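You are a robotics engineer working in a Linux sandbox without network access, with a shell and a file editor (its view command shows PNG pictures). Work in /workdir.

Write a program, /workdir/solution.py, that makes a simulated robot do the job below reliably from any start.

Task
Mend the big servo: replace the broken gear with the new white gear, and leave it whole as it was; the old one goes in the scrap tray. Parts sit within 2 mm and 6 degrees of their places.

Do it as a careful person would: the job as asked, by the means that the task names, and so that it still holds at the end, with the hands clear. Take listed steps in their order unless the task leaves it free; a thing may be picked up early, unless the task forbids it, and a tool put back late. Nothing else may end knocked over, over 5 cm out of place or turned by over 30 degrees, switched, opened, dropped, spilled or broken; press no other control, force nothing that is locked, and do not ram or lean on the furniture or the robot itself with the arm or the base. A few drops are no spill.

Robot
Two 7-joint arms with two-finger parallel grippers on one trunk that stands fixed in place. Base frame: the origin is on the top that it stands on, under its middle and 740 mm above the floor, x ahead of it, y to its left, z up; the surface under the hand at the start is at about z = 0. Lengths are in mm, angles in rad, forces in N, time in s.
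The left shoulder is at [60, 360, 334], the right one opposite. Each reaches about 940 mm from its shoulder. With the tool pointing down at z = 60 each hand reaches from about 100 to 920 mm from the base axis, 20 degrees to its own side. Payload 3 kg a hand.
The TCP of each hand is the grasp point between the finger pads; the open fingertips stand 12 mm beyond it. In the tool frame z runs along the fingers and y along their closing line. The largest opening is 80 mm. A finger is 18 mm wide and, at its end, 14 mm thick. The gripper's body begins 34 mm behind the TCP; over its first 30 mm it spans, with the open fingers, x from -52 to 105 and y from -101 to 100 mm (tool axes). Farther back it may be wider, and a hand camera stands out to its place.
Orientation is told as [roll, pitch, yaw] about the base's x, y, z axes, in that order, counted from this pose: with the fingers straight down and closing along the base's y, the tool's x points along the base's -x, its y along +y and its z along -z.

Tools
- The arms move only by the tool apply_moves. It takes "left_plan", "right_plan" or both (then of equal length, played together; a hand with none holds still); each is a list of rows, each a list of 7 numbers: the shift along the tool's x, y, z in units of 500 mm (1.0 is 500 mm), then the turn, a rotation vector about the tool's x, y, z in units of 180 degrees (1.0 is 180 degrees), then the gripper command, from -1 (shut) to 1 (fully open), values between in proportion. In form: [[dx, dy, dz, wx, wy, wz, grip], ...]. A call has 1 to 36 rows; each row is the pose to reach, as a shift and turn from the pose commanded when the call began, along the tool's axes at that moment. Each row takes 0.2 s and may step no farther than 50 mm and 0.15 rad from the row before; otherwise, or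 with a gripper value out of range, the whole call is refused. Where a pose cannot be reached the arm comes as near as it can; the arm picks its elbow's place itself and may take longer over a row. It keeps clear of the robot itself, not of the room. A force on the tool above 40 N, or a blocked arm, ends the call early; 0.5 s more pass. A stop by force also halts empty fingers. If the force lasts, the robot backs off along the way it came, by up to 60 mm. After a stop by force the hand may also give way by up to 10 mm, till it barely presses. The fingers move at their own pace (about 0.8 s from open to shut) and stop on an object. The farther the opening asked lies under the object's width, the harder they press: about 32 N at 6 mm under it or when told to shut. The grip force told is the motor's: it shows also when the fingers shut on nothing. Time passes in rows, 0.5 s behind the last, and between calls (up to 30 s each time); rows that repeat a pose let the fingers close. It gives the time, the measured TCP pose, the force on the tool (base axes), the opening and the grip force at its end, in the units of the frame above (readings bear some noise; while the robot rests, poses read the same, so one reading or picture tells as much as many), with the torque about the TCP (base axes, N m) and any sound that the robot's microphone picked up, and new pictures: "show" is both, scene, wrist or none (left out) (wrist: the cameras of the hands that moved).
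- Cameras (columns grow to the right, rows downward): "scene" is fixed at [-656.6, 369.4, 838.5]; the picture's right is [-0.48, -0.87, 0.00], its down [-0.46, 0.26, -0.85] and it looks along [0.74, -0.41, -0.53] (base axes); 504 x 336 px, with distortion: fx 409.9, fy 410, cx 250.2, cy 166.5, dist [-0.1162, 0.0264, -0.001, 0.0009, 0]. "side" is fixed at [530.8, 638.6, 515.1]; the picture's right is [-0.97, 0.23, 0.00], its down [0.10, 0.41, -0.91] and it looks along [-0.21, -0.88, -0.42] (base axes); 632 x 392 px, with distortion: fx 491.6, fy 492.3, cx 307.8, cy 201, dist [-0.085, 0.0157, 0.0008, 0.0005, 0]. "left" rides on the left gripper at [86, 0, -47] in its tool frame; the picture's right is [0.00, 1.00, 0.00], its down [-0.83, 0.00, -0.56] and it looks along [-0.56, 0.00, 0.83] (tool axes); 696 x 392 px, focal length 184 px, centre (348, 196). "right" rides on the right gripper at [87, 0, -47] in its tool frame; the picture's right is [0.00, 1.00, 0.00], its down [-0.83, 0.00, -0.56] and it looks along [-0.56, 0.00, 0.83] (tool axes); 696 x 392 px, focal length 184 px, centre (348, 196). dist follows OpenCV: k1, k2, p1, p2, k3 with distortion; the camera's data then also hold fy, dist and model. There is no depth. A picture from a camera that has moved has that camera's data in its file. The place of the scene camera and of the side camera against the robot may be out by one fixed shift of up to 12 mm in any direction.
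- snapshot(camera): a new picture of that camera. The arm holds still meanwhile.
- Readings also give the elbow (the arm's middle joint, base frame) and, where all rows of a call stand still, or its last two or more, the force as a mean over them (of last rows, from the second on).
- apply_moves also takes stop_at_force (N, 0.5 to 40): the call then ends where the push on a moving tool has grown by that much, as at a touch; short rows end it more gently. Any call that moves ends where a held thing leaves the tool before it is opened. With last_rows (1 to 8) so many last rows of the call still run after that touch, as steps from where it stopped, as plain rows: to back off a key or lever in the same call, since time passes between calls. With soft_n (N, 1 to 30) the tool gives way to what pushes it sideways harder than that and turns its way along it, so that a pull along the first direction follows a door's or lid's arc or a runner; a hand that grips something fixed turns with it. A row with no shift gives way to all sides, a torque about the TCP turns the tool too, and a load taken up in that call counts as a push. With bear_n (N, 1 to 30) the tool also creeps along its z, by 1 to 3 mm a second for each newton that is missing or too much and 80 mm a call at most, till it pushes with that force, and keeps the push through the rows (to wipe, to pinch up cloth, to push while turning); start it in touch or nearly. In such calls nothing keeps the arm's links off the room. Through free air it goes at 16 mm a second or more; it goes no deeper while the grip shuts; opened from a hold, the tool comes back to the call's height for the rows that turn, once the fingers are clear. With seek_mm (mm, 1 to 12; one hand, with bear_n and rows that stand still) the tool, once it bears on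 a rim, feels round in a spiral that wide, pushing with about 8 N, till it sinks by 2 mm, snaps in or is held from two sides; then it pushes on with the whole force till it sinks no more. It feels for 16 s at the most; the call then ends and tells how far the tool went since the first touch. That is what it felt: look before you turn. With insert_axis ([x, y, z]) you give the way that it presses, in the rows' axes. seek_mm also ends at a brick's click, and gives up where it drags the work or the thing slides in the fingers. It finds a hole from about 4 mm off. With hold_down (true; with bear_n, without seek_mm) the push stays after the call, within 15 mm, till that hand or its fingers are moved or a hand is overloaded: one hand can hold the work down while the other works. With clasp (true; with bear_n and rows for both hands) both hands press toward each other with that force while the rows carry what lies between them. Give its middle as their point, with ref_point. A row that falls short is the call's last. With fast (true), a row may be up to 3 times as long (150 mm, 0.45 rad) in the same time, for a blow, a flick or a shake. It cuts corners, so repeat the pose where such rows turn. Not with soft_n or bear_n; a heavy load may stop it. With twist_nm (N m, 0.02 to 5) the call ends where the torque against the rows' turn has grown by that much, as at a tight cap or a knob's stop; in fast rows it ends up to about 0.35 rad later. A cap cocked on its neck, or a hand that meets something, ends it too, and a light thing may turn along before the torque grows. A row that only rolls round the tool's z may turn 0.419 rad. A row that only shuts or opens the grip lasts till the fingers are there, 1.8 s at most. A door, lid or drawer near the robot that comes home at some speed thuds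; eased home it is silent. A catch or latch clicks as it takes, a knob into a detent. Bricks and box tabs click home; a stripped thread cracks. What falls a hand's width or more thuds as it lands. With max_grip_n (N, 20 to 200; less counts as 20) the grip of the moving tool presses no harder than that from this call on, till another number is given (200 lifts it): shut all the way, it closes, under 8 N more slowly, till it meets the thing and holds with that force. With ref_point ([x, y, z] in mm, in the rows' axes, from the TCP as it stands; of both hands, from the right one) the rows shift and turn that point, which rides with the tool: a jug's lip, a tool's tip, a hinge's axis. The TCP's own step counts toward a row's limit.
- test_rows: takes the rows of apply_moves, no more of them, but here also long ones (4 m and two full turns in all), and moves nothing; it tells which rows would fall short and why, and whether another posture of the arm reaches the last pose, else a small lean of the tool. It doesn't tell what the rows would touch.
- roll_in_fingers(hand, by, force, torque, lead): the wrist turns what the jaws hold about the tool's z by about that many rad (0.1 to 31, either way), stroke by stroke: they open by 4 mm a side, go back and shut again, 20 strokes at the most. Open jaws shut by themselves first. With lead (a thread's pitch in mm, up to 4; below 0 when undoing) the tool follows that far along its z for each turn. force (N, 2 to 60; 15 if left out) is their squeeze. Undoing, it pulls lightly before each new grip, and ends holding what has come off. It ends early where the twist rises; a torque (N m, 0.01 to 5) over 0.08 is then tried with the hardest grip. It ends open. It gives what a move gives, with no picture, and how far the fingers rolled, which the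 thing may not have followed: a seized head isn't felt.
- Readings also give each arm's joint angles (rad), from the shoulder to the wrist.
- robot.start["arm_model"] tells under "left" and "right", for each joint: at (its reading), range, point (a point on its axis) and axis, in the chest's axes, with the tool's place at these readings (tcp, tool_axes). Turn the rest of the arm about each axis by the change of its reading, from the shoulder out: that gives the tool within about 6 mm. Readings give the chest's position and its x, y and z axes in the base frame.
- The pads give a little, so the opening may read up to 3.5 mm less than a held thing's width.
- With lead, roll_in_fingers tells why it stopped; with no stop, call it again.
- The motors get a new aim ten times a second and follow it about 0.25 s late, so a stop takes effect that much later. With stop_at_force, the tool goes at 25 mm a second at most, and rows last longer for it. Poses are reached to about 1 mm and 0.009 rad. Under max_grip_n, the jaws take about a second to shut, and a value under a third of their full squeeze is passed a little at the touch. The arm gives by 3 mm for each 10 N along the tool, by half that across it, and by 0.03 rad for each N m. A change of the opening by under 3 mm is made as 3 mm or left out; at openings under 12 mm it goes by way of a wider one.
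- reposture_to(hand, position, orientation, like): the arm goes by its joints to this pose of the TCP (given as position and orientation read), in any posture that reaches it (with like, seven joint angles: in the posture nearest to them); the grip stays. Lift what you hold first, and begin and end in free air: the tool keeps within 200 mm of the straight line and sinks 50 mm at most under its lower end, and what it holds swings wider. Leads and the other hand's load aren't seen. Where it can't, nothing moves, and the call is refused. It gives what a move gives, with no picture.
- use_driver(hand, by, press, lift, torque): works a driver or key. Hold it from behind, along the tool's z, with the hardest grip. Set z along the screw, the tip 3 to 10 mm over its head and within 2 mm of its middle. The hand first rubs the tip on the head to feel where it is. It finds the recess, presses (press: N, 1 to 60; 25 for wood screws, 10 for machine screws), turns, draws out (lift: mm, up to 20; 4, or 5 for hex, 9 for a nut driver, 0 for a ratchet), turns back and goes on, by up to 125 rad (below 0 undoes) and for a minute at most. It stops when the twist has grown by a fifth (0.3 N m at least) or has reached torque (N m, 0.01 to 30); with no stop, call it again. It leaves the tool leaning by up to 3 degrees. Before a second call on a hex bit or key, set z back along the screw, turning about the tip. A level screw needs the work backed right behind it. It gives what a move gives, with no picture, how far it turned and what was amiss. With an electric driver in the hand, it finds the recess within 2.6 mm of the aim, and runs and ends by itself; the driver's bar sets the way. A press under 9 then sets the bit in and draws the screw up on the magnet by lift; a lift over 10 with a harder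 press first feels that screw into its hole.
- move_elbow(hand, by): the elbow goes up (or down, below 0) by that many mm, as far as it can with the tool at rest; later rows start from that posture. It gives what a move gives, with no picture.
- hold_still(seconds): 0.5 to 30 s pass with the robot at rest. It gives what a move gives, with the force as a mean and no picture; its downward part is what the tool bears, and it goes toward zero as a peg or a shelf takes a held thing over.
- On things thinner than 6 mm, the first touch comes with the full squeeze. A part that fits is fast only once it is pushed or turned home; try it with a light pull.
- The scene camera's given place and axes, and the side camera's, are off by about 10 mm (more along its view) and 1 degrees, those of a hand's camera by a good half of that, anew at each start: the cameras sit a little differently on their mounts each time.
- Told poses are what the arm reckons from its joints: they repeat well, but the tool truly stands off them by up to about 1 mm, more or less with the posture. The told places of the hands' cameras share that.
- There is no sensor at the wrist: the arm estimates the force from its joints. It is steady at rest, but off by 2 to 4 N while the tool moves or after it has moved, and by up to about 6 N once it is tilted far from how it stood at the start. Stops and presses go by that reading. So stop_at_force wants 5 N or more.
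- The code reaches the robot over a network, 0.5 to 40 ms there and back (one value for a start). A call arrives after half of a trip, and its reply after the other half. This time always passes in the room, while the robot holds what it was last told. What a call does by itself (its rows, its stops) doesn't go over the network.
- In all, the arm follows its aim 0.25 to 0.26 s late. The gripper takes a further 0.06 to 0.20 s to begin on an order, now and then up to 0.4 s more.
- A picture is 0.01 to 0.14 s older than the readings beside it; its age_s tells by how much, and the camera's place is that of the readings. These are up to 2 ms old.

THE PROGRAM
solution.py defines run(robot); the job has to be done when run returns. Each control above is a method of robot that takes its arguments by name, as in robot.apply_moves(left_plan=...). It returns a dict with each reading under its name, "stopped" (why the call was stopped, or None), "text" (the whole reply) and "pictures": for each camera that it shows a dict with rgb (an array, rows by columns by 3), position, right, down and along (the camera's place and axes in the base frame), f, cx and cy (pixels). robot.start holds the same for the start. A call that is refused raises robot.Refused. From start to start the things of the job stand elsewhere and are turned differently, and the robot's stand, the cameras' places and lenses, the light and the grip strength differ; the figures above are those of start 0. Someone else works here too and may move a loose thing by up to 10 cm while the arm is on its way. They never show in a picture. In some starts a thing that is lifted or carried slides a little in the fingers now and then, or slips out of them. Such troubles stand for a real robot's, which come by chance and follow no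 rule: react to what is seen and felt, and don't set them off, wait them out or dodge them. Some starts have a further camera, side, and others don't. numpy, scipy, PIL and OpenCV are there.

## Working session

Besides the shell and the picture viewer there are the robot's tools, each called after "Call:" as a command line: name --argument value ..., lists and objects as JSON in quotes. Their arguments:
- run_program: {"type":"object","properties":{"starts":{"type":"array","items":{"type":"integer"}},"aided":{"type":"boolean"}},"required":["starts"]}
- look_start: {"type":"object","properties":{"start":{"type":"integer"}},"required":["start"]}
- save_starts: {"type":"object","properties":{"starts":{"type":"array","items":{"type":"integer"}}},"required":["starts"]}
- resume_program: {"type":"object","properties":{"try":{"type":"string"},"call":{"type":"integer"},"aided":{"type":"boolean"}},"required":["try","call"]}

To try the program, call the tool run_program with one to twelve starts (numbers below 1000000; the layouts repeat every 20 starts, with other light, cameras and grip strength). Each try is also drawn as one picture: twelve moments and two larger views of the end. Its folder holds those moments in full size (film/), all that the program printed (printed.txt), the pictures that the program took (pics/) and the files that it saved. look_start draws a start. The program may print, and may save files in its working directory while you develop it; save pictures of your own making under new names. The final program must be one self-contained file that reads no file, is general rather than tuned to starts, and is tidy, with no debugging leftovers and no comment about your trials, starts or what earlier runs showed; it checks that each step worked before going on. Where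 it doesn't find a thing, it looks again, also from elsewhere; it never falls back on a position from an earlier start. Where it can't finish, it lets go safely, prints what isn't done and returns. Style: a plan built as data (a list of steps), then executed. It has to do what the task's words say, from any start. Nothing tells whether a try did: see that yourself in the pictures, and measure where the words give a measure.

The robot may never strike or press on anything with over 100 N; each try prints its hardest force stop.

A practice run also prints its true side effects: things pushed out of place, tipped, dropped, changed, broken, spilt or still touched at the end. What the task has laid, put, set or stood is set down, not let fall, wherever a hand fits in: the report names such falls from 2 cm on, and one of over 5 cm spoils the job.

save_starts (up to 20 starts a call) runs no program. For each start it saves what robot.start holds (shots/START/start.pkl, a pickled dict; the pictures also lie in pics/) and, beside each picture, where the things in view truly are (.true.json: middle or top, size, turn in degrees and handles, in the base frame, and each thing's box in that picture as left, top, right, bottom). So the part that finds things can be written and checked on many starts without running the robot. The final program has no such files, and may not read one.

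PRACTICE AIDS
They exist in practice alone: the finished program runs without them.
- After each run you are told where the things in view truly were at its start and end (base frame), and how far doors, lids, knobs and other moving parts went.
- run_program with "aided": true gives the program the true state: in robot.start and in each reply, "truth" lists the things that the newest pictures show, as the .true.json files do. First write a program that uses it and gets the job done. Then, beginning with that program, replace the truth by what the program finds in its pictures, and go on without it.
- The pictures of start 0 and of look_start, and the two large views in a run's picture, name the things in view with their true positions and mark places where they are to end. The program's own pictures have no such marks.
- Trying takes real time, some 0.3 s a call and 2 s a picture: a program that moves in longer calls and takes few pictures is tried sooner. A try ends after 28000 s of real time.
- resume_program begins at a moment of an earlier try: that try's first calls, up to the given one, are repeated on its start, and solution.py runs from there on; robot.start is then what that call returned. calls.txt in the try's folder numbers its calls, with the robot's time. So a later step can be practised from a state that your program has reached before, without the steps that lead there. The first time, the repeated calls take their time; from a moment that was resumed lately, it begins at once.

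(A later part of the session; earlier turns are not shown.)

```bash
cd /workdir; cat src/a_head.py src/b_hand.py
```

```text
"""Mend the big servo: swap its broken gear for the new white one.

The right hand and its camera do the job; the left hand helps where the right one does not reach.
Lengths are in mm, angles in rad, forces in N. A pose is (x, y, z, tilt about x, tilt about y, yaw)
of a thing's underside; an aim is (position, axes) of a hand's tool.
"""
import contextlib
import itertools
import math
from dataclasses import dataclass

import cv2
import numpy as np
from scipy.optimize import least_squares
from scipy.spatial.transform import Rotation

X, Y, Z, TILT_X, TILT_Y, YAW = range(6)
UP = np.array([0.0, 0.0, 1.0])


class Trouble(Exception):
    """A step cannot be finished."""


class Setback(Trouble):
    """A step went wrong, but may be tried again."""


# ---------------------------------------------------------------- geometry

def turn(x=0.0, y=0.0, z=0.0):
    return Rotation.from_rotvec([x, y, z]).as_matrix()


def wrap(angle):
    return (angle + math.pi) % (2 * math.pi) - math.pi


def level_pose(x, y, z=0.0, yaw=0.0):
    return np.array([x, y, z, 0.0, 0.0, yaw])


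def axes_of(pose):
    return turn(pose[TILT_X], pose[TILT_Y]) @ turn(z=pose[YAW])


def placed(points, pose):
    return points @ axes_of(pose).T + pose[:3]


def within(points, pose, size):
    """Which points lie over a rectangle."""
    return (np.abs((points - pose[:3]) @ axes_of(pose))[..., :2] < np.array(size) / 2).all(-1)


def rings(radius, *heights, count=48):
    angle = np.linspace(0, 2 * math.pi, count, endpoint=False)
    return np.vstack([np.c_[radius * np.cos(angle), radius * np.sin(angle), np.full(count, z)] for z in heights])


def lattice(xs, ys, *zs):
    return np.stack(np.meshgrid(xs, ys, zs, indexing="ij"), -1).reshape(-1, 3).astype(float)


def slab(length, width, height, pitch=6.0):
    return lattice(*(np.linspace(-side / 2, side / 2, math.ceil(side / pitch) + 1) for side in (length, width)), height)


def frame(length, width, height):
    points = slab(length, width, height, 4.0)
    return points[(np.abs(points[:, 0]) > length / 2 - 1) | (np.abs(points[:, 1]) > width / 2 - 1)]


def rounded(length, width, radius, height):
    x, y = length / 2 - radius, width / 2 - radius
    return np.vstack([rings(radius, 0, count=16) + corner for corner in lattice((-x, x), (-y, y), height)])


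def grid_round(point, reach, pitch):
    span = np.arange(-reach, reach + pitch / 2, pitch)
    return lattice(span, span, 0).reshape(len(span), len(span), 3) + point


# ---------------------------------------------------------------- the hands

TOOL_DOWN = np.diag([-1.0, 1.0, -1.0])
FINGERTIP = 12.0                            # beyond the tool's point
CAMERA = np.array([87.0, 0.0, -47.0])       # in the tool's axes
GRIP_FORCE = 40
SHOULDER_HEIGHT, UPPER_ARM, FOREARM, WRIST_OFFSET, WRIST_HEIGHT = 334.0, 327.0, 393.0, 88.0, 207.0
NEAREST, FARTHEST = 280.0, 740.0            # of the wrist from the shoulder


def pointing(yaw, lean=0.0):
    """Tool axes that close across the given yaw; a lean above 0 lifts the camera's side."""
    return turn(z=yaw) @ turn(y=lean) @ TOOL_DOWN


def yaw_of(axes):
    return math.atan2(-axes[0, 1], axes[1, 1])


def raised(aim, by):
    return aim[0] + by * UP, aim[1]


class Hand:
    """One arm with its gripper and its camera."""

    def __init__(self, robot, side):
        self.robot, self.side, self.reply = robot, side, robot.start
        self.outward = 1 if side == "left" else -1
        self.shoulder = np.array(robot.start["arm_model"][side]["point"][0][:2])
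        self.opening = min(80.0, self.width)
        self.aim = self.position, self.axes
        self.mount = np.zeros(6)    # shift and turn of the camera from its told place
        self.heard = ""

    @property
    def position(self):
        return np.array(self.reply[self.side + "_position"], float)

    @property
    def axes(self):
        return Rotation.from_euler("xyz", self.reply[self.side + "_orientation"]).as_matrix() @ TOOL_DOWN

    @property
    def force(self):
        return np.array(self.reply[self.side + "_contact_force"], float)

    @property
    def width(self):
        return self.reply[self.side + "_gripper_width"]

    def polar(self, position, axes):
        """Radius and bearing from the shoulder, height, and the wrist's turn from the middle of its range."""
        x, y = position[:2] - self.shoulder
        bearing = math.atan2(y, x)
        return np.array([math.hypot(x, y), bearing, position[2],
                         wrap(yaw_of(axes) - bearing + self.outward * math.pi / 4)])

    def wrist(self, position, axes):
        return self.polar(position - WRIST_HEIGHT * axes[:, 2], axes)

    def elbow_out(self, aim, swing=0.0):
        """How far the elbow stands outside the shoulder at this aim, if it has swung out of the arm's plane."""
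        radius, bearing, z, _ = self.wrist(*aim)
        ahead, above = radius - WRIST_OFFSET, z - SHOULDER_HEIGHT
        span = math.hypot(ahead, above)
        slope = math.atan2(above, ahead) + math.acos(
            np.clip((UPPER_ARM ** 2 + span ** 2 - FOREARM ** 2) / (2 * UPPER_ARM * span), -1, 1))
        return self.outward * UPPER_ARM * math.cos(slope) * math.sin(bearing) + swing * math.cos(bearing)

    def comfortable(self, aim):
        radius, _, _, twist = self.wrist(*aim)
        return NEAREST < radius < FARTHEST and abs(twist) < 2.55 and self.elbow_out(aim) < 45

    def tuck_elbow(self, aims):
        """Bring the elbow back into the arm's plane if it would stand out toward a side wall at these aims."""
        bearing = self.wrist(*self.aim)[1]
        x, y = self.reply[self.side + "_elbow"][:2] - self.shoulder
        swing = self.outward * (y * math.cos(bearing) - x * math.sin(bearing))
        if swing > 30 and max(self.elbow_out(aim, swing) for aim in aims) > 25:
            try:
                self.reply = self.robot.move_elbow(hand=self.side, by=100)
            except self.robot.Refused:
                pass

    def path(self, start, goal, step):
        """Aims on the way to the goal: round the shoulder, and never past the wrist's stop."""
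        first = self.polar(*start)
        change = self.polar(*goal) - first
        spin = change[1] + change[3]
        tip = Rotation.from_matrix(turn(z=-spin) @ goal[1] @ start[1].T).as_rotvec()
        length = math.hypot(change[0], change[2], change[1] * (first[0] + max(change[0], 0)))
        count = max(1, math.ceil(length / step), math.ceil((abs(spin) + np.linalg.norm(tip)) / 0.13))
        aims = []
        for share in np.arange(1, count + 1) / count:
            radius, bearing, z, _ = first + share * change
            position = np.r_[self.shoulder + radius * np.array([math.cos(bearing), math.sin(bearing)]), z]
            aims.append((position, turn(z=share * spin) @ turn(*share * tip) @ start[1]))
        return aims

    def rows(self, aims):
        position, axes = self.aim
        rows = [[*(p - position) @ axes / 500, *Rotation.from_matrix(axes.T @ a).as_rotvec() / math.pi,
                 self.opening / 40 - 1] for p, a in aims]
        return {self.side + "_plan": np.array(rows).tolist()}

    def reaches(self, aims):
        try:
            return "every row is in reach" in self.robot.test_rows(**self.rows(aims))["text"]
        except self.robot.Refused:
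            return False

    def play(self, aims, **limits):
        self.reply = self.robot.apply_moves(**self.rows(aims), **limits)
        self.heard += self.reply["text"]
        arrived = not self.reply["stopped"] and "out of reach" not in self.reply["text"] \
            and np.linalg.norm(aims[-1][0] - self.position) < 14
        self.aim = aims[-1] if arrived else (self.position, self.axes)
        return arrived

    def travel(self, aims):
        """Pass through some aims. False if the arm was stopped or fell short."""
        for first in range(0, len(aims), 12):
            self.tuck_elbow(aims[first:first + 12])
            if not self.play(aims[first:first + 12]):
                return False
        return True

    def move(self, goal, step, **limits):
        aims = self.path(self.aim, goal, step)
        return all(self.play(aims[first:first + 22], **limits) for first in range(0, len(aims), 22))

    def rise(self, by, step=12.0):
        return self.move(raised(self.aim, by), step)

    def settle(self, goal):
        """Go to an aim close by in free air, and make up for what the joints stick."""
        arrived = self.move((self.aim[0] + goal[0] - self.position, goal[1] @ self.axes.T @ self.aim[1]), 3.0)
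        for _ in range(4):
            miss = goal[0] - self.position
            if not arrived or (np.abs(miss[:2]).max() < 0.2 and abs(miss[2]) < 0.4):
                break
            arrived = self.move((self.aim[0] + 0.8 * miss, self.aim[1]), 3.0)
        return arrived

    def lower(self, z):
        """Let the tool down in short steps until it is at z or something bears it; gives the height left."""
        sag, lag = self.position[Z] - self.aim[0][Z], 0.0
        while self.aim[0][Z] + sag > z + 0.1 or lag > 1.4:
            moved = self.rise(-1.0 if lag > 1 else max(-2.1, z - sag - self.aim[0][Z]), step=0.71)
            height = self.position[Z]
            lag = height - self.aim[0][Z] - sag
            if not moved or lag > 2.4:
                self.rise(lag)
                return height - z
        return 0.0

    def relax(self):
        """Stop pushing on what is held."""
        self.move((self.position, self.axes), 3.0)

    def set_jaws(self, opening):
        if opening != self.opening:
            self.opening = opening
            self.play([self.aim] * 3, max_grip_n=GRIP_FORCE)

    def look(self):
        return View(self.robot.snapshot(camera=self.side)["pictures"][self.side], self)
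```

```bash
cd /workdir; cat src/c_vision.py
```

```text
# ---------------------------------------------------------------- seeing

COMPASS = rings(1.0, 0)[:, :2]


def balanced(rgb):
    """The picture with the colour of its largest plain area, the table, made grey."""
    pixels = rgb[::6, ::6].reshape(-1, 3).astype(float)
    pixels = pixels[pixels.sum(1) > 90]
    shares = pixels / pixels.sum(1, keepdims=True)
    cast = np.median(shares, 0)
    for spread in (0.03, 0.015):
        cast = shares[np.abs(shares - cast).max(1) < spread].mean(0)
    return np.maximum(rgb / (3 * cast), 1).astype(np.float32)


@dataclass(frozen=True)
class Tint:
    hue: float          # degrees
    spread: float
    saturation: float   # the least that counts

    def strength(self, rgb, zoom=1):
        """How strongly each pixel shows the colour; 0 where it does not."""
        smooth = cv2.GaussianBlur(rgb, (0, 0), 0.4 * zoom)
        hue, saturation, value = cv2.split(cv2.cvtColor(smooth + 1, cv2.COLOR_RGB2HSV))
        match = np.clip(2 - 2 * np.abs((hue - self.hue + 180) % 360 - 180) / self.spread, 0, 1)
        return np.where(saturation * match > self.saturation, saturation * value * match, 0).astype(np.float32)


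RED, ORANGE = Tint(-8, 22, 0.2), Tint(20, 12, 0.4)


@dataclass(frozen=True)
class Mark:
    """Round edges about a part's pin hole."""
    height: float
    radii: tuple        # below 0 where the inside is the darker side
    blur: float
    clear: float = 0.9  # how much of these edges shows in a good view


class View:
    """A picture of a hand's camera, with what is needed to relate it to the room."""

    def __init__(self, picture, hand):
        self.rgb, self.hand = balanced(picture["rgb"]), hand
        self.told_place = np.array(picture["position"], float)
        self.told_axes = np.array([picture["right"], picture["down"], picture["along"]], float).T
        self.focal, self.centre = picture["f"], np.array([picture["cx"], picture["cy"]], float)
        self.size = np.array(self.rgb.shape[1::-1])

    def camera(self):
        mount = self.hand.mount
        return self.told_place + self.told_axes @ mount[:3], self.told_axes @ turn(*mount[3:])

    def project(self, points):
        place, axes = self.camera()
        seen = (points - place) @ axes
        return self.centre + self.focal * seen[..., :2] / np.maximum(seen[..., 2:], 1e-3)

    def in_line(self, point, z):
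        """The point at height z that lies in line with the given one."""
        place = self.camera()[0]
        return point + (place - point) * (z - point[2]) / (place[2] - point[2])

    def sample(self, points):
        """The colours at a grid of points; black outside the picture."""
        pixels = self.project(points).astype(np.float32)
        return cv2.remap(self.rgb, pixels[..., 0], pixels[..., 1], cv2.INTER_LINEAR)

    def lightness(self, points, weights):
        return np.log((self.sample(points) @ weights).clip(0) + 25)

    def mark_scores(self, grid, mark, weights):
        """How well, up to about 1, the edges round each point of a level grid follow a mark."""
        pitch = grid[1, 0, 0] - grid[0, 0, 0]
        blur = mark.blur / pitch
        shown = cv2.erode((self.sample(grid).min(-1) > 0).astype(np.uint8), np.ones((2 * round(2 * blur) + 3,) * 2))
        slopes = np.array(np.gradient(cv2.GaussianBlur(self.lightness(grid, weights), (0, 0), blur), pitch))
        slopes *= shown / (np.linalg.norm(slopes, axis=0) + 0.025)
        size = math.ceil(np.abs(mark.radii).max() / pitch + 2 * blur)
        offsets = np.mgrid[-size:size + 1, -size:size + 1]
        distance = np.linalg.norm(offsets, axis=0)
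        bands = [np.sign(radius) * np.exp(-((distance - abs(radius) / pitch) / blur) ** 2) for radius in mark.radii]
        kernels = -offsets / distance.clip(1) * np.mean([band / abs(band.sum()) for band in bands], 0) / mark.clear
        return sum(cv2.filter2D(slope, -1, kernel, borderType=cv2.BORDER_CONSTANT)
                   for slope, kernel in zip(slopes, kernels))

    def find_mark(self, mark, weights, near, reach):
        """The middle of a mark within reach of a point, and its score."""
        grid = grid_round(near, reach + np.abs(mark.radii).max() + 3, 0.25)
        return peak(self.mark_scores(grid, mark, weights) * (np.linalg.norm(grid - near, axis=-1) < reach), grid)

    def outline(self, points, tint, slack):
        """How far the patch of a colour near these points extends in each direction; NaN where it is cut off."""
        expected = self.project(points)
        low = np.clip(expected.min(0) - slack, 0, self.size).astype(int)
        high = np.clip(expected.max(0) + slack, 0, self.size).astype(int)
        if (high - low).min() < 8:
            return None
        zoom = 3
        crop = cv2.resize(self.rgb[low[1]:high[1], low[0]:high[0]], None, fx=zoom, fy=zoom,
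                          interpolation=cv2.INTER_CUBIC)
        strength = tint.strength(crop, zoom)
        mask = strength > 0.45 * cv2.dilate(strength, np.ones((4 * zoom + 1,) * 2))
        mask = cv2.morphologyEx(mask.astype(np.uint8), cv2.MORPH_OPEN, np.ones((2 * zoom - 1,) * 2))
        edges = cv2.findContours(mask, cv2.RETR_EXTERNAL, cv2.CHAIN_APPROX_NONE)[0]
        area = cv2.contourArea(cv2.convexHull(expected.astype(np.float32))) * zoom ** 2
        edges = [(edge[:, 0] + 0.5) / zoom - 0.5 + low for edge in edges if cv2.contourArea(edge) > 0.3 * area]
        if not edges:
            return None
        edge = min(edges, key=lambda e: np.linalg.norm(e.mean(0) - expected.mean(0)))
        extent = edge @ COMPASS.T
        farthest = edge[extent.argmax(0)]
        whole = (farthest > low + 1).all(1) & (farthest < high - 2).all(1)
        return np.where(whole, extent.max(0), np.nan) if whole.mean() > 0.4 else None

    def misfit(self, points, outline):
        return ((self.project(points) @ COMPASS.T).max(0) - outline)[~np.isnan(outline)]


def peak(scores, grid):
    """Where on a grid the scores are highest, to a fraction of its pitch, and how high."""
    i, j = np.unravel_index(scores.argmax(), scores.shape)
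    near = np.s_[max(i - 3, 0):i + 4, max(j - 3, 0):j + 4]
    weights = np.exp(25 * (scores[near] / max(scores[i, j], 1e-6) - 1).clip(-5))
    return np.average(grid[near], (0, 1), weights), scores[i, j]


def crossing(views, points):
    """Where the lines of sight through some points meet, and by how much they miss."""
    rows, targets = [0.01 * np.eye(3)], [0.01 * points[0]]
    for view, point in zip(views, points):
        sight = point - view.camera()[0]
        rows.append(np.eye(3) - np.outer(sight, sight) / (sight @ sight))
        targets.append(rows[-1] @ point)
    point, miss, *_ = np.linalg.lstsq(np.vstack(rows), np.concatenate(targets), rcond=None)
    return point, math.sqrt(miss.sum())


def sightings(views, shape, pose, tint, slack):
    """The views that show a patch of this colour near a shape, each with its outline."""
    found = [(view, view.outline(placed(shape, pose), tint, slack)) for view in views]
    return [(view, outline) for view, outline in found if outline is not None]


def fit_pose(seen, shape, guess, free):
    """The pose in which a shape fills the sighted outlines best, and the pixels that are left over."""
    pose = guess.copy()

    def misfit(values):
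        pose[list(free)] = values[1:]
        points = placed(shape, pose)
        return np.concatenate([view.misfit(points, outline) + values[0] for view, outline in seen]
                              + [values[:1]])

    best = least_squares(misfit, np.r_[0.0, guess[list(free)]], loss="soft_l1", f_scale=0.4, x_scale="jac").x
    return pose, float(np.abs(misfit(best)).mean())


def fit_mount(hand, seen, shape, guess):
    """Set the camera's mount so that all sightings agree on one upright shape; gives its pose and the misfit."""
    pose = guess.copy()

    def misfit(values):
        hand.mount, pose[:2] = values[:6], values[6:8]
        points = placed(shape, pose)
        leash = values[:6] / [15, 15, 25, 0.015, 0.015, 0.015]
        return np.concatenate([view.misfit(points, outline) + values[8] for view, outline in seen]
                              + [leash, values[8:]])

    best = least_squares(misfit, np.r_[hand.mount, guess[:2], 0.0], loss="soft_l1", f_scale=0.4, x_scale="jac").x
    return pose, float(np.abs(misfit(best)).mean())


CELL = 2.0
TABLE = lattice(np.arange(20, 640, CELL), np.arange(-480, 440, CELL), 0).reshape(310, 460, 3)


def patches(mask, least, most):
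    """The patches of a mask over TABLE that have a fitting area, largest first, each as its points."""
    count, labels, stats, _ = cv2.connectedComponentsWithStats(mask.astype(np.uint8))
    areas = stats[:, cv2.CC_STAT_AREA] * CELL ** 2
    order = [i for i in np.argsort(-areas) if i > 0 and least < areas[i] < most]
    return [TABLE[labels == i] for i in order]


def box_round(points):
    """The level pose of the smallest rectangle round some points, its x along the longer side."""
    (x, y), (a, b), angle = cv2.minAreaRect(points[:, :2].astype(np.float32))
    return level_pose(x, y, yaw=math.radians(angle if a > b else angle + 90))


def mean_over(views, feature, z=0.0):
    """A feature of the colours at height z over TABLE, averaged over the views, less its usual value."""
    colours = [view.sample(TABLE + z * UP) for view in views]
    shown = [cv2.erode((c.sum(-1) > 0).astype(np.uint8), np.ones((3, 3))) for c in colours]
    total, count = sum(feature(c) * s for c, s in zip(colours, shown)), sum(shown)
    mean = total / np.maximum(count, 1)
    return np.where(count > 0, mean - np.median(mean[count > 0]), 0).astype(np.float32)


def find_edges(image, depth, yaws, least):
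    """The level pose at which a figure's edges step up most in an image over TABLE, or None.

    depth(x, y) tells how far a point lies inside the figure."""
    offsets = grid_round(np.zeros(3), 220, CELL)[..., :2]
    best_score, best = least, None
    for yaw in yaws:
        inside = depth(*np.moveaxis(offsets @ turn(z=yaw)[:2, :2], -1, 0))
        kernel = inside * np.exp(-(inside / 4) ** 2)
        kernel = np.where(kernel > 0, kernel / kernel.clip(min=0).sum(), -kernel / kernel.clip(max=0).sum())
        scores = cv2.filter2D(image, -1, kernel, borderType=cv2.BORDER_CONSTANT)
        point, score = peak(scores[30:-30], TABLE[30:-30])
        if score > best_score:
            best_score, best = score, level_pose(*point, yaw=yaw)
    return best


def bare_reach(views):
    """How far plain, empty table extends round each point of TABLE."""
    reaches = []
    for view in views:
        colours = view.sample(TABLE)
        light = cv2.GaussianBlur(np.log(colours + 15), (0, 0), 1.5)
        plain = (np.linalg.norm(np.gradient(light, axis=(0, 1)), axis=0).max(-1) < 0.04) \
            & (np.ptp(light, axis=-1) < 0.16) & (colours.min(-1) > 0)
        reaches.append(CELL * cv2.distanceTransform(plain.astype(np.uint8), cv2.DIST_L2, 3))
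    return np.max(reaches, 0)


def find_leaflet(views):
    """The foot of the leaning leaflet, x pointing away: a long step from the table to the paper."""
    light = mean_over(views, lambda rgb: np.log(rgb.mean(-1) + 10))
    return find_edges(light, lambda x, y: np.where(np.abs(y) < LEAFLET_WIDTH / 2, x, 0),
                      np.radians(np.arange(-40, 41, 1.0)), 0.15)


def find_mat(views):
    def greenness(rgb):
        return np.clip((rgb @ [-0.5, 1, -0.5]) / (rgb.mean(-1) + 10), -0.02, 0.1)

    return find_edges(mean_over(views, greenness, MAT_TOP),
                      lambda x, y: np.minimum(MAT_SIZE[0] / 2 - np.abs(x), MAT_SIZE[1] / 2 - np.abs(y)),
                      np.radians(np.arange(-90, 90, 1.5)), 0.03)
```

```bash
cd /workdir; cat src/d_things.py
```

```text
# ---------------------------------------------------------------- the things

PIN_TOP, SHAFT_TOP, MIDDLE_PIN = 70.5, 86.0, 19.0
LEAFLET_WIDTH, LEAFLET_DEPTH, LEAFLET_HEIGHT = 420.0, 193.0, 265.0
MAT_SIZE, MAT_TOP = (160.0, 150.0), 6.0
TRAY_FLOOR_SIZE, TRAY_FLOOR = (88.0, 68.0), 4.0

# Shapes, as points. The servo and its parts are reckoned from their pin holes, x toward the servo's far end.
TO_MIDDLE = np.array([17.0, 0.0, 0.0])
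DISC = rings(17, 4, 10)
GEAR = np.vstack([rings(12.8, 0, 4, count=24), rings(6, 10, count=12)])
OUTPUT_GEAR = np.vstack([rings(12.8, 0, 5, count=24), rings(9, 11, count=12), rings(4, 24, count=8)])
COVER = np.vstack([slab(64, 32, 29), slab(84, 28, 3)]) + TO_MIDDLE
CASE = np.vstack([np.vstack([slab(110, 56, 5), slab(84, 36, 25), slab(64, 32, 48)]) + TO_MIDDLE,
                  GEAR + [MIDDLE_PIN, 0, 48], lattice((0, MIDDLE_PIN), 0, PIN_TOP)])
TRAY = np.vstack([rounded(100, 80, 8, 20), rounded(92, 72, 6, 0)])
TRAY_WALL = np.vstack([frame(100, 80, 20), frame(90, 70, 12)])
MAT = np.vstack([frame(*MAT_SIZE, MAT_TOP)] + [np.vstack([rings(7, 14, count=16), 19 * UP]) + post
                                               for post in lattice((-56.5, 0, 56.5), (-50, 0, 50), 0)])
LEAFLET = np.array([[share * LEAFLET_DEPTH, y, share * LEAFLET_HEIGHT] for share in np.linspace(0, 1, 28)
                    for y in np.linspace(-0.52, 0.52, 36) * LEAFLET_WIDTH])
ROBOT = np.vstack([rings(70, 50, count=24)] + [rings(95, 50, count=24) + [45, y, 0] for y in (-360, 360)])
FENCE = np.vstack([lattice(np.arange(150, 720, 15), -525, 60), lattice(715, np.arange(-525, 525, 15), 60)])

# Weights of red, green and blue that make a part stand out.
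GREYNESS, WHITENESS, WARMTH, REDNESS, BLUENESS = np.array(
    [[0.33, 0.34, 0.33], [0, 0.3, 0.7], [1, 0.3, -0.3], [1, -1.6, 0.6], [-1.5, 0, 1.5]])
GEAR_MARKS = Mark(3, (12.8,), 0.9), Mark(10, (-1.9,), 0.5)

# Light and dark points that tell how a part is turned.
DISC_HOLES = np.vstack([rings(radius, 10, count=8) for radius in (10.5, 14)])
DISC_PATTERN = DISC_HOLES @ turn(z=math.pi / 8), DISC_HOLES
COVER_PATTERN = tuple(lattice(np.arange(10, 46, 1.5), np.outer((-1, 1), ys), 29) for ys in ((14, 15.3), (16.7, 18)))


@dataclass(frozen=True)
class Grip:
    width: float        # between the jaws
    height: float       # of the tool's point over the underside
    along: float = 0.0


PINION, WHEEL = Grip(10.5, 17.1), Grip(24.5, 10.0)


@dataclass(eq=False)
class Part:
    name: str
    shape: np.ndarray
    weights: np.ndarray
    marks: tuple            # the wide one first, the exact one last
    grip: Grip
    seat: float             # height of its underside on the servo
    entry: float = PIN_TOP  # height of its underside at which it meets its pin or shaft
    pin: float = 0.0        # along the servo
    snaps: bool = False
    boxy: bool = False      # can only be held across its width
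    pattern: tuple = None
    seated: bool = True
    home: np.ndarray = None
    pose: np.ndarray = None

    @property
    def tilted(self):
        return self.pose[[TILT_X, TILT_Y]].any()


def make_parts():
    return {part.name: part for part in (
        Part("disc", DISC, REDNESS, (Mark(7, (17,), 0.9), Mark(10, (-1.2,), 0.5)), Grip(33, 14), 79, SHAFT_TOP,
             snaps=True, pattern=DISC_PATTERN),
        Part("cover", COVER, BLUENESS, (Mark(29, (-5.4,), 0.7),), Grip(31.4, 24, TO_MIDDLE[X]), 48, SHAFT_TOP,
             snaps=True, boxy=True, pattern=COVER_PATTERN),
        Part("output gear", OUTPUT_GEAR, GREYNESS, (Mark(11, (6.6, -7.8, 9), 0.4, 0.6),), Grip(8.3, 25), 62),
        Part("brass gear", GEAR, WARMTH, GEAR_MARKS, PINION, 57.5, pin=MIDDLE_PIN),
        Part("broken gear", GEAR, WHITENESS, GEAR_MARKS, PINION, 53),
        Part("white gear", GEAR, WHITENESS, GEAR_MARKS, PINION, 53, seated=False))}


def heading(views, part, pose):
    """The yaw at which a part's pattern shows best; of those that look alike, the one nearest to the pose's."""
    span = 180 if part.boxy else 22.5
    yaws = pose[YAW] + np.radians(np.arange(-span, span, 0.5))
    light, dark = (np.array([points @ turn(z=yaw).T for yaw in yaws]) + pose[:3] for points in part.pattern)
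    contrast = sum((view.lightness(light, part.weights) - view.lightness(dark, part.weights)).mean(1) for view in views)
    return peak(contrast[:, None], yaws[:, None, None])[0][0]


def likeliest(view, part, middle, reach, ruled_out):
    """The level pose round a point, and at its height, that looks most like a part, and its score."""
    grid = grid_round(middle, reach, 0.6)
    scores = [view.mark_scores(grid + mark.height * UP, mark, part.weights) for mark in part.marks]
    scores = np.mean(scores[:1] + [cv2.dilate(score, np.ones((11, 11))) for score in scores[1:]], 0)
    top = part.marks[-1].height
    for point in ruled_out:
        scores[np.linalg.norm(grid + top * UP - view.in_line(point, middle[Z] + top), axis=-1) < 8] = 0
    point, score = peak(scores, grid)
    return score, level_pose(*point, yaw=part.pose[YAW])


def measure(views, part, guess):
    """The pose of a part from close views of it, or None if it does not lie near the guess."""
    near, reach, middles = [guess[:3] + part.marks[0].height * UP] * len(views), 10.0, []
    for mark in part.marks:
        found = [view.find_mark(mark, part.weights, view.in_line(point, guess[Z] + mark.height), reach)
                 for view, point in zip(views, near)]
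        near, reach = [point for point, _ in found], 4.5
        middle, miss = crossing(views, near)
        if min(score for _, score in found) < 0.55 or miss > 1.5:
            return None
        middles.append(middle)
    pose = level_pose(0, 0, yaw=guess[YAW])
    if len(middles) > 1:
        x, y, _ = (middles[1] - middles[0]) / (part.marks[1].height - part.marks[0].height)
        if part.grip is PINION and math.hypot(x, y) > 0.17:
            pose[[TILT_X, TILT_Y]] = -y, x
    pose[:3] = middles[-1] - axes_of(pose)[:, 2] * part.marks[-1].height
    if part.pattern:
        pose[YAW] = heading(views, part, pose)
    return pose


def clearance(points, aim, opening, hold=None):
    """The least distance between some points and the hand, with what it holds and all that lies behind it."""
    jaw = opening / 2
    blocks = [(-9, 9, jaw, jaw + 14, FINGERTIP), (-12, 12, jaw, jaw + 28, -8), (-52, 105, -101, 101, -34)]
    if hold is not None:
        blocks.append(hold.block)
    x, y, z = ((points - aim[0]) @ aim[1]).T
    y = np.abs(y)
    least = 1000.0
    for back, front, inner, outer, end in blocks:
        gaps = np.array([np.maximum(back - x, x - front), np.maximum(inner - y, y - outer), z - end])
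        least = np.min(np.linalg.norm(gaps.clip(min=0), axis=0) + gaps.max(0).clip(max=0), initial=least)
    return least


class Hold:
    """How a part sits between the jaws; a tilted one comes level when it is set down."""

    def __init__(self, part, grip, hand):
        self.part, self.grip = part, grip
        yaw = part.pose[YAW] - yaw_of(hand.axes)
        self.axes = TOOL_DOWN @ turn(z=round(yaw / math.pi) * math.pi if part.boxy else yaw)
        self.offset = (part.pose[:3] - hand.position) @ hand.axes * [1, 0, 1]
        x, y, z = np.abs(part.shape @ self.axes.T + self.offset).max(0)
        self.block = -x, x, -y, y, self.offset[Z] + (6 if part.tilted else 0)

    def aim_for(self, pose):
        axes = axes_of(pose) @ self.axes.T
        return pose[:3] - axes @ self.offset, axes

    def pose_at(self, aim):
        x, y, _ = aim[1] @ self.axes[:, 0]
        return level_pose(*aim[0] + aim[1] @ self.offset, yaw=math.atan2(y, x))
```

```bash
cd /workdir; cat src/e_job.py
```

```text
# ---------------------------------------------------------------- the job

OVERVIEWS = [((370, -150, 250), math.pi / 2), ((300, -30, 250), 0.0), ((250, 90, 260), 0.0),
             ((290, 200, 230), math.pi / 2)]
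REST = {"left": (430, 430, 380), "right": (430, -330, 380)}

# Looks at the disc that fix the camera's mount: turn of the wrist, and where the disc lies in the tool's axes.
MOUNT_LOOKS = [(0, (65, 0, 80)), (0, (45, 45, 35)), (1.0, (70, -30, 45)), (1.0, (0, 0, 28)), (0, (0, 0, 28)),
               (0, (45, -45, 35)), (-1.2, (0, 0, 28)), (-1.2, (70, 30, 45)), (0, (87, 0, 45))]
SWINGS = (0, 0.5, -0.5, 1.0, -1.0, 1.6, -1.6, 2.1, -2.1, 2.6, -2.6, math.pi)
FEELS = ((0, 0), (0.9, 0), (-0.9, 0), (0, 0.9), (0, -0.9), (1.9, 0), (-1.9, 0))    # round a pin, along and across
ROOM = 10.0             # kept round a hand on its way


class Job:
    def __init__(self, robot):
        self.hands = {side: Hand(robot, side) for side in ("right", "left")}
        self.hand = self.hands["right"]
        self.parts = make_parts()
        self.fixed = {"fence": FENCE}
        self.servo = self.tray = self.mat = self.leaflet = self.bare = None
        self.hold = None

    # -------- getting about

    def obstacles(self, but=None):
        held = self.hold.part if self.hold else None
        return np.vstack([*self.fixed.values(), *(placed(part.shape, part.pose) for part in self.parts.values()
                                                  if part.pose is not None and part not in (but, held))])

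    def room(self, points, aim):
        return clearance(points, aim, self.hand.opening, self.hold)

    def route(self, goal):
        """Aims on the way to a goal, no higher than they have to be to pass over things."""
        hand, points = self.hand, self.obstacles()
        points = points[len(FENCE):]
        lowest = min(hand.aim[0][Z], goal[0][Z])
        aims = [(np.r_[hand.aim[0][:2], lowest], hand.aim[1])]
        aims += hand.path(aims[0], (np.r_[goal[0][:2], lowest], goal[1]), 25.0)
        needs = np.array([next((lift for lift in range(0, 300, 8) if self.room(points, raised(aim, lift)) > ROOM), 300)
                          for aim in aims], float)
        needs = np.maximum(needs, np.maximum(np.r_[needs[1:], 0], np.r_[0, needs[:-1]]))
        needs[[0, -1]] = np.maximum(needs[[0, -1]], [hand.aim[0][Z] - lowest, goal[0][Z] - lowest])
        index = np.arange(len(aims))
        aims = [raised(aim, (needs - 25 * np.abs(index - i)).max()) for i, aim in enumerate(aims)]
        return hand.path(hand.aim, aims[0], 25.0) + aims[1:] + hand.path(aims[-1], goal, 25.0)

    def can_go(self, *goals):
        return all(self.hand.comfortable(goal) for goal in goals) \
            and self.hand.reaches([*self.route(goals[0])[3::4], *goals])

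    def go(self, goal):
        arrived = self.hand.travel(self.route(goal))
        self.check_hold()
        if not arrived:
            raise Setback(f"the {self.hand.side} hand was stopped on its way")

    def use(self, side):
        if self.hand.side != side:
            self.rest()
            self.hand = self.hands[side]

    def rest(self):
        self.go((np.array(REST[self.hand.side], float), pointing(0)))

    def working_yaw(self):
        """The yaw at which the hand closes across the servo with its wrist most at ease."""
        return min(self.servo[YAW] + np.array([0, math.pi]),
                   key=lambda yaw: abs(self.hand.polar(self.servo[:3], pointing(yaw))[3]))

    def natural_yaw(self, part):
        """The yaw at which to take a part, so that it goes back on turned as it was."""
        return self.working_yaw() + part.pose[YAW] - part.home[YAW]

    # -------- learning the bench

    def survey(self):
        for hand in self.hands.values():
            hand.move(raised(hand.aim, REST[hand.side][Z] - hand.aim[0][Z]), 30.0)
        self.hand = self.hands["left"]
        self.use("right")
        views = []
        for position, yaw in OVERVIEWS:
            self.go((np.array(position, float), pointing(yaw)))
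            views.append(self.hand.look())
        self.find_servo(views)
        self.learn_mount(views)
        self.mat, self.bare = find_mat(views), bare_reach(views)
        if self.mat is None or not self.find_tray(views):
            raise Setback("the mat or the tray is not in sight")
        self.fixed["mat"] = placed(MAT, self.mat)

    def in_the_open(self, points):
        """Which points of the table are not under or behind the leaflet."""
        x, y, _ = np.moveaxis((points - self.leaflet[:3]) @ axes_of(self.leaflet), -1, 0)
        return (x < -4) | (np.abs(y) > LEAFLET_WIDTH / 2 + 1.2 * x)

    def place_leaflet(self, views):
        self.leaflet = find_leaflet(views)
        if self.leaflet is None:
            raise Setback("the leaflet is not in sight")
        self.fixed["leaflet"] = placed(LEAFLET, self.leaflet)

    def tinted(self, view, tint, least, most):
        return patches((tint.strength(view.sample(TABLE)) > 0) & self.in_the_open(TABLE), least, most)[:1]

    def find_servo(self, views):
        disc = self.parts["disc"]
        self.place_leaflet(views)
        spots = [view.in_line(patch.mean(0), disc.seat + 8) for view in views
                 for patch in self.tinted(view, RED, 900, 3500)]
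        if len(spots) < 2:
            raise Setback("the servo is not in sight")
        guess = level_pose(*np.median(spots, 0)[:2], disc.seat)
        self.place_servo(views, fit_mount(self.hand, sightings(views, DISC, guess, RED, 25), DISC, guess)[0])
        self.place_leaflet(views)

    def place_servo(self, views, disc_pose):
        disc, cover = self.parts["disc"], self.parts["cover"]
        x, y = disc_pose[:2]
        self.servo = level_pose(x, y, yaw=heading(views, cover, level_pose(x, y, cover.seat)))
        self.fixed["servo"] = placed(CASE, self.servo)
        for part in self.parts.values():
            part.home = level_pose(*placed(np.array([part.pin, 0, part.seat]), self.servo), self.servo[YAW])
            if part is disc:
                part.home[YAW] = heading(views, disc, part.home)
            if part.seated:
                part.pose = part.home

    def learn_mount(self, overviews):
        hand, pose = self.hand, self.parts["disc"].pose
        seen, views, misfit = sightings(overviews, DISC, pose, RED, 25), [], math.inf
        for swing, offset in MOUNT_LOOKS:
            axes = pointing(self.working_yaw() + swing)
            goal = pose[:3] + 10 * UP - axes @ offset, axes
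            if self.room(self.obstacles(), goal) > ROOM and self.can_go(goal):
                self.go(goal)
                views.append(hand.look())
                seen += sightings(views[-1:], DISC, pose, RED, 35)
                pose, misfit = fit_mount(hand, seen, DISC, pose)
        if len(views) < 3 or len(seen) < 5 or misfit > 1:
            raise Setback("the camera does not get a clear sight of the disc")
        self.place_servo(views, pose)

    def find_tray(self, views):
        found = [patch for view in views for patch in self.tinted(view, ORANGE, 4000, 16000)]
        guess = box_round(max(found, key=len)) if found else None
        seen = sightings(views, TRAY, guess, ORANGE, 15) if found else []
        if seen:
            self.tray = min((fit_pose(seen, TRAY, guess + level_pose(0, 0, yaw=yaw), (X, Y, YAW))
                             for yaw in (0, math.pi / 2)), key=lambda fit: fit[1])[0]
            self.fixed["tray"] = placed(TRAY_WALL, self.tray)
        return bool(seen)

    def find_new(self, name):
        part = self.parts[name]
        part.pose = level_pose(*self.mat[:2], MAT_TOP, part.home[YAW])
        self.locate(part, expected=False)

    # -------- finding parts

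    def look_down(self, point, yaw, heights, shifts=(0,), slant=0.17):
        """Views from over a point, shifted sideways; none if the hand cannot get there."""
        points = self.obstacles()
        for lean, height, swing in itertools.product((0, 0.45), heights, SWINGS):
            axes = pointing(yaw + swing, lean)
            camera = point + turn(z=yaw + swing) @ [-slant * height, 0, height]
            goals = [(camera + axes @ ([0, shift * height, 0] - CAMERA), axes) for shift in shifts]
            if all(self.room(points, goal) > ROOM for goal in goals) and self.can_go(*goals):
                views = []
                for goal in goals:
                    self.go(goal)
                    views.append(self.hand.look())
                return views
        return []

    def inspect(self, part, guess):
        """Look closely where a part may lie. True if it is there; its pose is then known."""
        for _ in range(2):
            yaw = self.working_yaw() + guess[YAW] - part.home[YAW]
            views = self.look_down(guess[:3] + part.marks[-1].height * UP, yaw, (95, 120, 150), (-0.22, 0.22))
            pose = measure(views, part, guess) if views else None
            if pose is None:
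                return False
            part.pose = pose
            if np.linalg.norm(pose[:3] - guess[:3]) < 7:
                break
            guess = pose
        return True

    def sits(self, part):
        """Whether a part shows on its pin, turned as it was."""
        mark = part.marks[0]
        middle = part.home[:3] + mark.height * UP
        views = self.look_down(middle, self.working_yaw(), (95, 120, 150))
        if not views or (part.pattern and abs(wrap(heading(views, part, part.home) - part.home[YAW])) > 0.08):
            return False
        point, score = views[0].find_mark(mark, part.weights, middle, 6)
        return score > 0.4 and np.linalg.norm(point - middle) < 2

    def locate(self, part, expected=True):
        """Find a loose part: where it was last, then further and further round that place."""
        self.use("right")
        self.hand.set_jaws(80)
        if expected and self.inspect(part, part.pose):
            return
        last = part.pose[:3] * [1, 1, 0]
        ruled_out = [other.pose[:3] + other.marks[-1].height * UP for other in self.parts.values()
                     if other is not part and other.pose is not None]
        places = grid_round(last, 800, 100).reshape(-1, 3)
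        places = places[self.in_the_open(places) & (places > TABLE[0, 0] - 1).all(1) & (places < TABLE[-1, -1] + 1).all(1)]
        for place in sorted(places, key=lambda place: np.linalg.norm(place - last)):
            for view in self.look_down(place, self.working_yaw(), (150, 180, 210), slant=0.3):
                areas = [(place + z * UP, 160) for z in (0, MAT_TOP + 2)]
                if np.linalg.norm(place[:2] - self.servo[:2]) < 130:
                    areas += [(self.servo[:3] + z * UP, 75) for z in range(24, 90, 8)]
                score, guess = max((likeliest(view, part, *area, ruled_out) for area in areas), key=lambda fit: fit[0])
                if score > 0.65 and self.in_the_open(guess[:3]):
                    if self.inspect(part, guess):
                        return
                    ruled_out.append(guess[:3] + part.marks[-1].height * UP)
        raise Trouble(f"the {part.name} is nowhere to be seen")

    # -------- holding

    def check_hold(self):
        if self.hold and abs(self.hand.width - self.hold.grip.width) > 2.5:
            part, under = self.hold.part, self.hold.pose_at(self.hand.aim)
            part.pose, self.hold = level_pose(*under[:2], yaw=under[YAW]), None
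            raise Setback(f"the {part.name} slipped from the fingers")

    def choose_grip(self, part):
        """The grip, aim and opening that leave the hand most room round a part; None if it cannot get at it."""
        grip = WHEEL if part.tilted else part.grip
        point = placed(np.array([grip.along, 0, 0]), part.pose) + grip.height * UP
        if part.seated:
            return grip, (point, pointing(self.working_yaw())), grip.width + 12
        if part.tilted:
            point += 2 * axes_of(part.pose)[:, 2] * [1, 1, 0]
            yaws = math.atan2(part.pose[TILT_Y], part.pose[TILT_X]) + np.radians([75, 90, 105, 255, 270, 285])
        else:
            yaws = self.natural_yaw(part) + np.radians(np.arange(0, 360, 180 if part.boxy else 7.5))
        points = self.obstacles(but=part)
        points = points[(np.linalg.norm(points[:, :2] - point[:2], axis=1) < 190) & (points[:, 2] > point[2] - 12.5)]
        options = []
        for yaw, gap in itertools.product(yaws, (6, 4)):
            aim, opening = (point, pointing(yaw)), grip.width + 2 * gap
            room = min(clearance(points, aim, opening), gap)
            options.append((0.5 * abs(wrap(yaw - self.natural_yaw(part))) - room, room, aim, opening))
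        for _, room, aim, opening in sorted(options, key=lambda option: option[0]):
            if room > 0 and self.can_go(raised(aim, 35), aim):
                return grip, aim, opening
        return None

    def take(self, part, grip, aim, opening):
        """Close on a part and lift it clear."""
        hand = self.hand
        self.go(raised(aim, 35))
        hand.set_jaws(opening)
        if not (hand.move(raised(aim, 14), 5.0, stop_at_force=10) and hand.settle(raised(aim, 12))
                and hand.lower(aim[0][Z]) < 2):
            raise Setback(f"the fingers do not get round the {part.name}")
        hand.set_jaws(0)
        if abs(hand.width - grip.width) > 2.5:
            raise Setback(f"the fingers missed the {part.name}")
        self.hold = Hold(part, grip, hand)
        lift, part.seated = part.entry + 10 - part.seat if part.seated else 25, False
        hand.rise(4, step=1.5) and hand.rise(lift - 4, step=6)
        self.check_hold()

    def fetch(self, part, side="right"):
        """End with a part level in the given hand; the other hand brings it within reach if need be."""
        other = "left" if side == "right" else "right"
        for _ in range(3):
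            if not part.seated:
                self.locate(part)
            for helper in (side, other):
                self.use(helper)
                choice = self.choose_grip(part)
                if choice:
                    break
            else:
                raise Trouble(f"no hand gets at the {part.name}")
            self.take(part, *choice)
            if helper == side and not part.tilted:
                return
            self.set_down(self.free_spot({self.hand, self.hands[side], self.hands["right"]}))
        raise Setback(f"the {part.name} does not come to lie level within reach")

    def let_go(self, pose):
        part, width = self.hold.part, self.hold.grip.width
        part.pose, self.hold = pose, None
        self.hand.set_jaws(width + 9)
        self.hand.rise(35)

    def free_spot(self, hands=()):
        """An aim that puts the held part on the bare table, with as much room round it as can be had."""
        hand, hold = self.hand, self.hold
        points = np.vstack([self.obstacles(), ROBOT, *(placed(part.shape, part.home) for part in self.parts.values())])
        tall = points[points[:, 2] > 40]
        size = max(hold.block[:4])
        spots = TABLE[::10, ::10][self.bare[::10, ::10] > size + 20]
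        options = []
        for spot in spots[self.in_the_open(spots) & ~within(spots, self.mat, MAT_SIZE)]:
            apart = np.linalg.norm(points[:, :2] - spot[:2], axis=1).min() - size
            for swing in SWINGS[:7] if apart > 25 else ():
                aim = spot + max(hold.offset[Z], FINGERTIP + 0.7) * UP, pointing(self.working_yaw() + swing)
                if all(h.comfortable(aim) for h in {hand, *hands}):
                    room = min(clearance(tall, aim, 80), 90, *(h.wrist(*aim)[0] - NEAREST + 15 for h in {hand, *hands}))
                    way = np.linalg.norm(spot[:2] - hand.position[:2])
                    options.append((0.07 * way + 8 * abs(swing) - room - min(apart, 45), room, aim))
        for _, room, aim in sorted(options, key=lambda option: option[0])[:40]:
            if room > ROOM and self.can_go(raised(aim, 25), aim):
                return aim
        raise Trouble(f"there is no free spot for the {hold.part.name}")

    def set_down(self, aim):
        hand = self.hand
        self.go(raised(aim, 25))
        hand.move(raised(aim, 9), 5.0, stop_at_force=10)
        self.check_hold()
        left = hand.position[Z] - aim[0][Z]
        if left < 12:
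            left = hand.lower(aim[0][Z])
        self.check_hold()
        pose = self.hold.pose_at((hand.position, hand.axes))
        if left > 6:
            self.fixed[f"something at {pose[:2]}"] = placed(rings(15, 0), pose)
            raise Setback(f"something is in the way of the {self.hold.part.name}")
        self.let_go(pose)

    def recover(self):
        """After a setback: get the fingers clear, and empty."""
        hand = self.hand
        if self.hold is None:
            hand.set_jaws(max(hand.opening, min(hand.width + 14, 80)))
        hand.rise(40, step=8)
        self.check_hold()
        if self.hold:
            self.set_down(self.free_spot({self.hands["right"]}))

    # -------- the steps

    def take_off(self, name):
        self.fetch(self.parts[name])
        self.set_down(self.free_spot())

    def tray_aim(self, part, hand):
        """The aims that put a part in the tray, those with most room first."""
        points = self.obstacles(but=part)
        aims = [(point, pointing(self.tray[YAW] + yaw)) for yaw in np.radians(np.arange(0, 360, 15))
                for point in placed(lattice((0, -12, 12), (0, -8, 8), TRAY_FLOOR + part.grip.height), self.tray)]
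        rooms = [(clearance(points, aim, part.grip.width + 9), aim) for aim in aims
                 if hand.comfortable(aim) and hand.comfortable(raised(aim, 60))]
        return [aim for room, aim in sorted(rooms, key=lambda option: -option[0]) if room > 5]

    def scrap(self, name):
        part = self.parts[name]
        side = "right" if self.tray_aim(part, self.hands["right"]) else "left"
        self.fetch(part, side)
        aim = next((aim for aim in self.tray_aim(part, self.hand) if self.can_go(raised(aim, 25), aim)), None)
        if aim is None:
            raise Trouble("no hand reaches into the tray")
        self.set_down(aim)
        self.locate(part)
        self.find_tray(self.look_down(self.tray[:3], self.working_yaw(), (170, 200), (-0.15, 0.15)))
        if not within(part.pose[:3], self.tray, TRAY_FLOOR_SIZE):
            raise Setback(f"the {name} is not in the tray")

    def put_on(self, name):
        part, hand = self.parts[name], self.hands["right"]
        self.fetch(part)
        aim = self.hold.aim_for(part.home)
        if part.pattern is None or not self.can_go(raised(aim, 30), aim):
            yaw = self.working_yaw()
            if part.boxy:
                raise Trouble(f"the hand cannot turn the {name} the right way round")
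            aim = part.home[:3] - pointing(yaw) @ self.hold.offset, pointing(yaw)
        over = raised(aim, part.entry - part.seat + 5)
        self.go(raised(over, 10))
        self.feel_on(part, aim, over)
        hand.relax()
        self.check_hold()
        self.let_go(part.home)
        hand.set_jaws(80)
        part.seated = self.sits(part)
        if not part.seated:
            raise Setback(f"the {name} does not sit in its place")

    def feel_on(self, part, aim, over):
        """Lower the held part on its pin, a little to one side or the other where it catches."""
        hand, stops = self.hand, []
        hand.heard = ""
        for along, across in FEELS:
            hand.settle((over[0] + axes_of(self.servo) @ [along, across, 0], over[1]))
            self.check_hold()
            left = hand.lower(aim[0][Z] + (1.5 if part.snaps else 0.3))
            # A part that has slid in the fingers comes home early, but at the same height each time.
            slid = left < min(6.5, part.entry - part.seat - 3) and any(abs(left - stop) < 0.6 for stop in stops)
            if (left < (1.8 if part.snaps else 3.5) or slid) and (not part.snaps or self.press_home()):
                return
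            stops.append(left)
            hand.rise(over[0][Z] - hand.position[Z], step=5)
            self.check_hold()
        raise Setback(f"the {part.name} does not go on its pin")

    def press_home(self):
        hand = self.hand
        for _ in range(12):
            if "snap" in hand.heard or hand.force[Z] > 32 or not hand.rise(-1.2, step=0.6):
                break
        return "snap" in hand.heard


PLAN = [
    ("survey the bench", Job.survey),
    ("find the white gear", Job.find_new, "white gear"),
    ("take the disc off", Job.take_off, "disc"),
    ("take the cover off", Job.take_off, "cover"),
    ("take the output gear off", Job.take_off, "output gear"),
    ("take the brass gear off", Job.take_off, "brass gear"),
    ("put the broken gear in the tray", Job.scrap, "broken gear"),
    ("put the white gear on", Job.put_on, "white gear"),
    ("put the brass gear back", Job.put_on, "brass gear"),
    ("put the output gear back", Job.put_on, "output gear"),
    ("put the cover back", Job.put_on, "cover"),
    ("put the disc back", Job.put_on, "disc"),
    ("clear the hands", Job.rest),
]
TRIES = 6


def insist(job, step, arguments):
    """Do a step, and again after each setback."""
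    for attempt in range(TRIES):
        try:
            if attempt:
                job.recover()
            return step(job, *arguments)
        except Setback as setback:
            print("setback:", setback)
    raise Trouble("too many setbacks")


def run(robot):
    job = Job(robot)
    for index, (title, step, *arguments) in enumerate(PLAN):
        try:
            insist(job, step, arguments)
        except (Trouble, robot.Refused) as trouble:
            print(f"Stopped: {trouble}. Not done:", "; ".join(title for title, *_ in PLAN[index:]))
            for last_step in (job.recover, job.rest):
                with contextlib.suppress(Trouble, robot.Refused):
                    last_step()
            return
    print("The servo is mended.")
```

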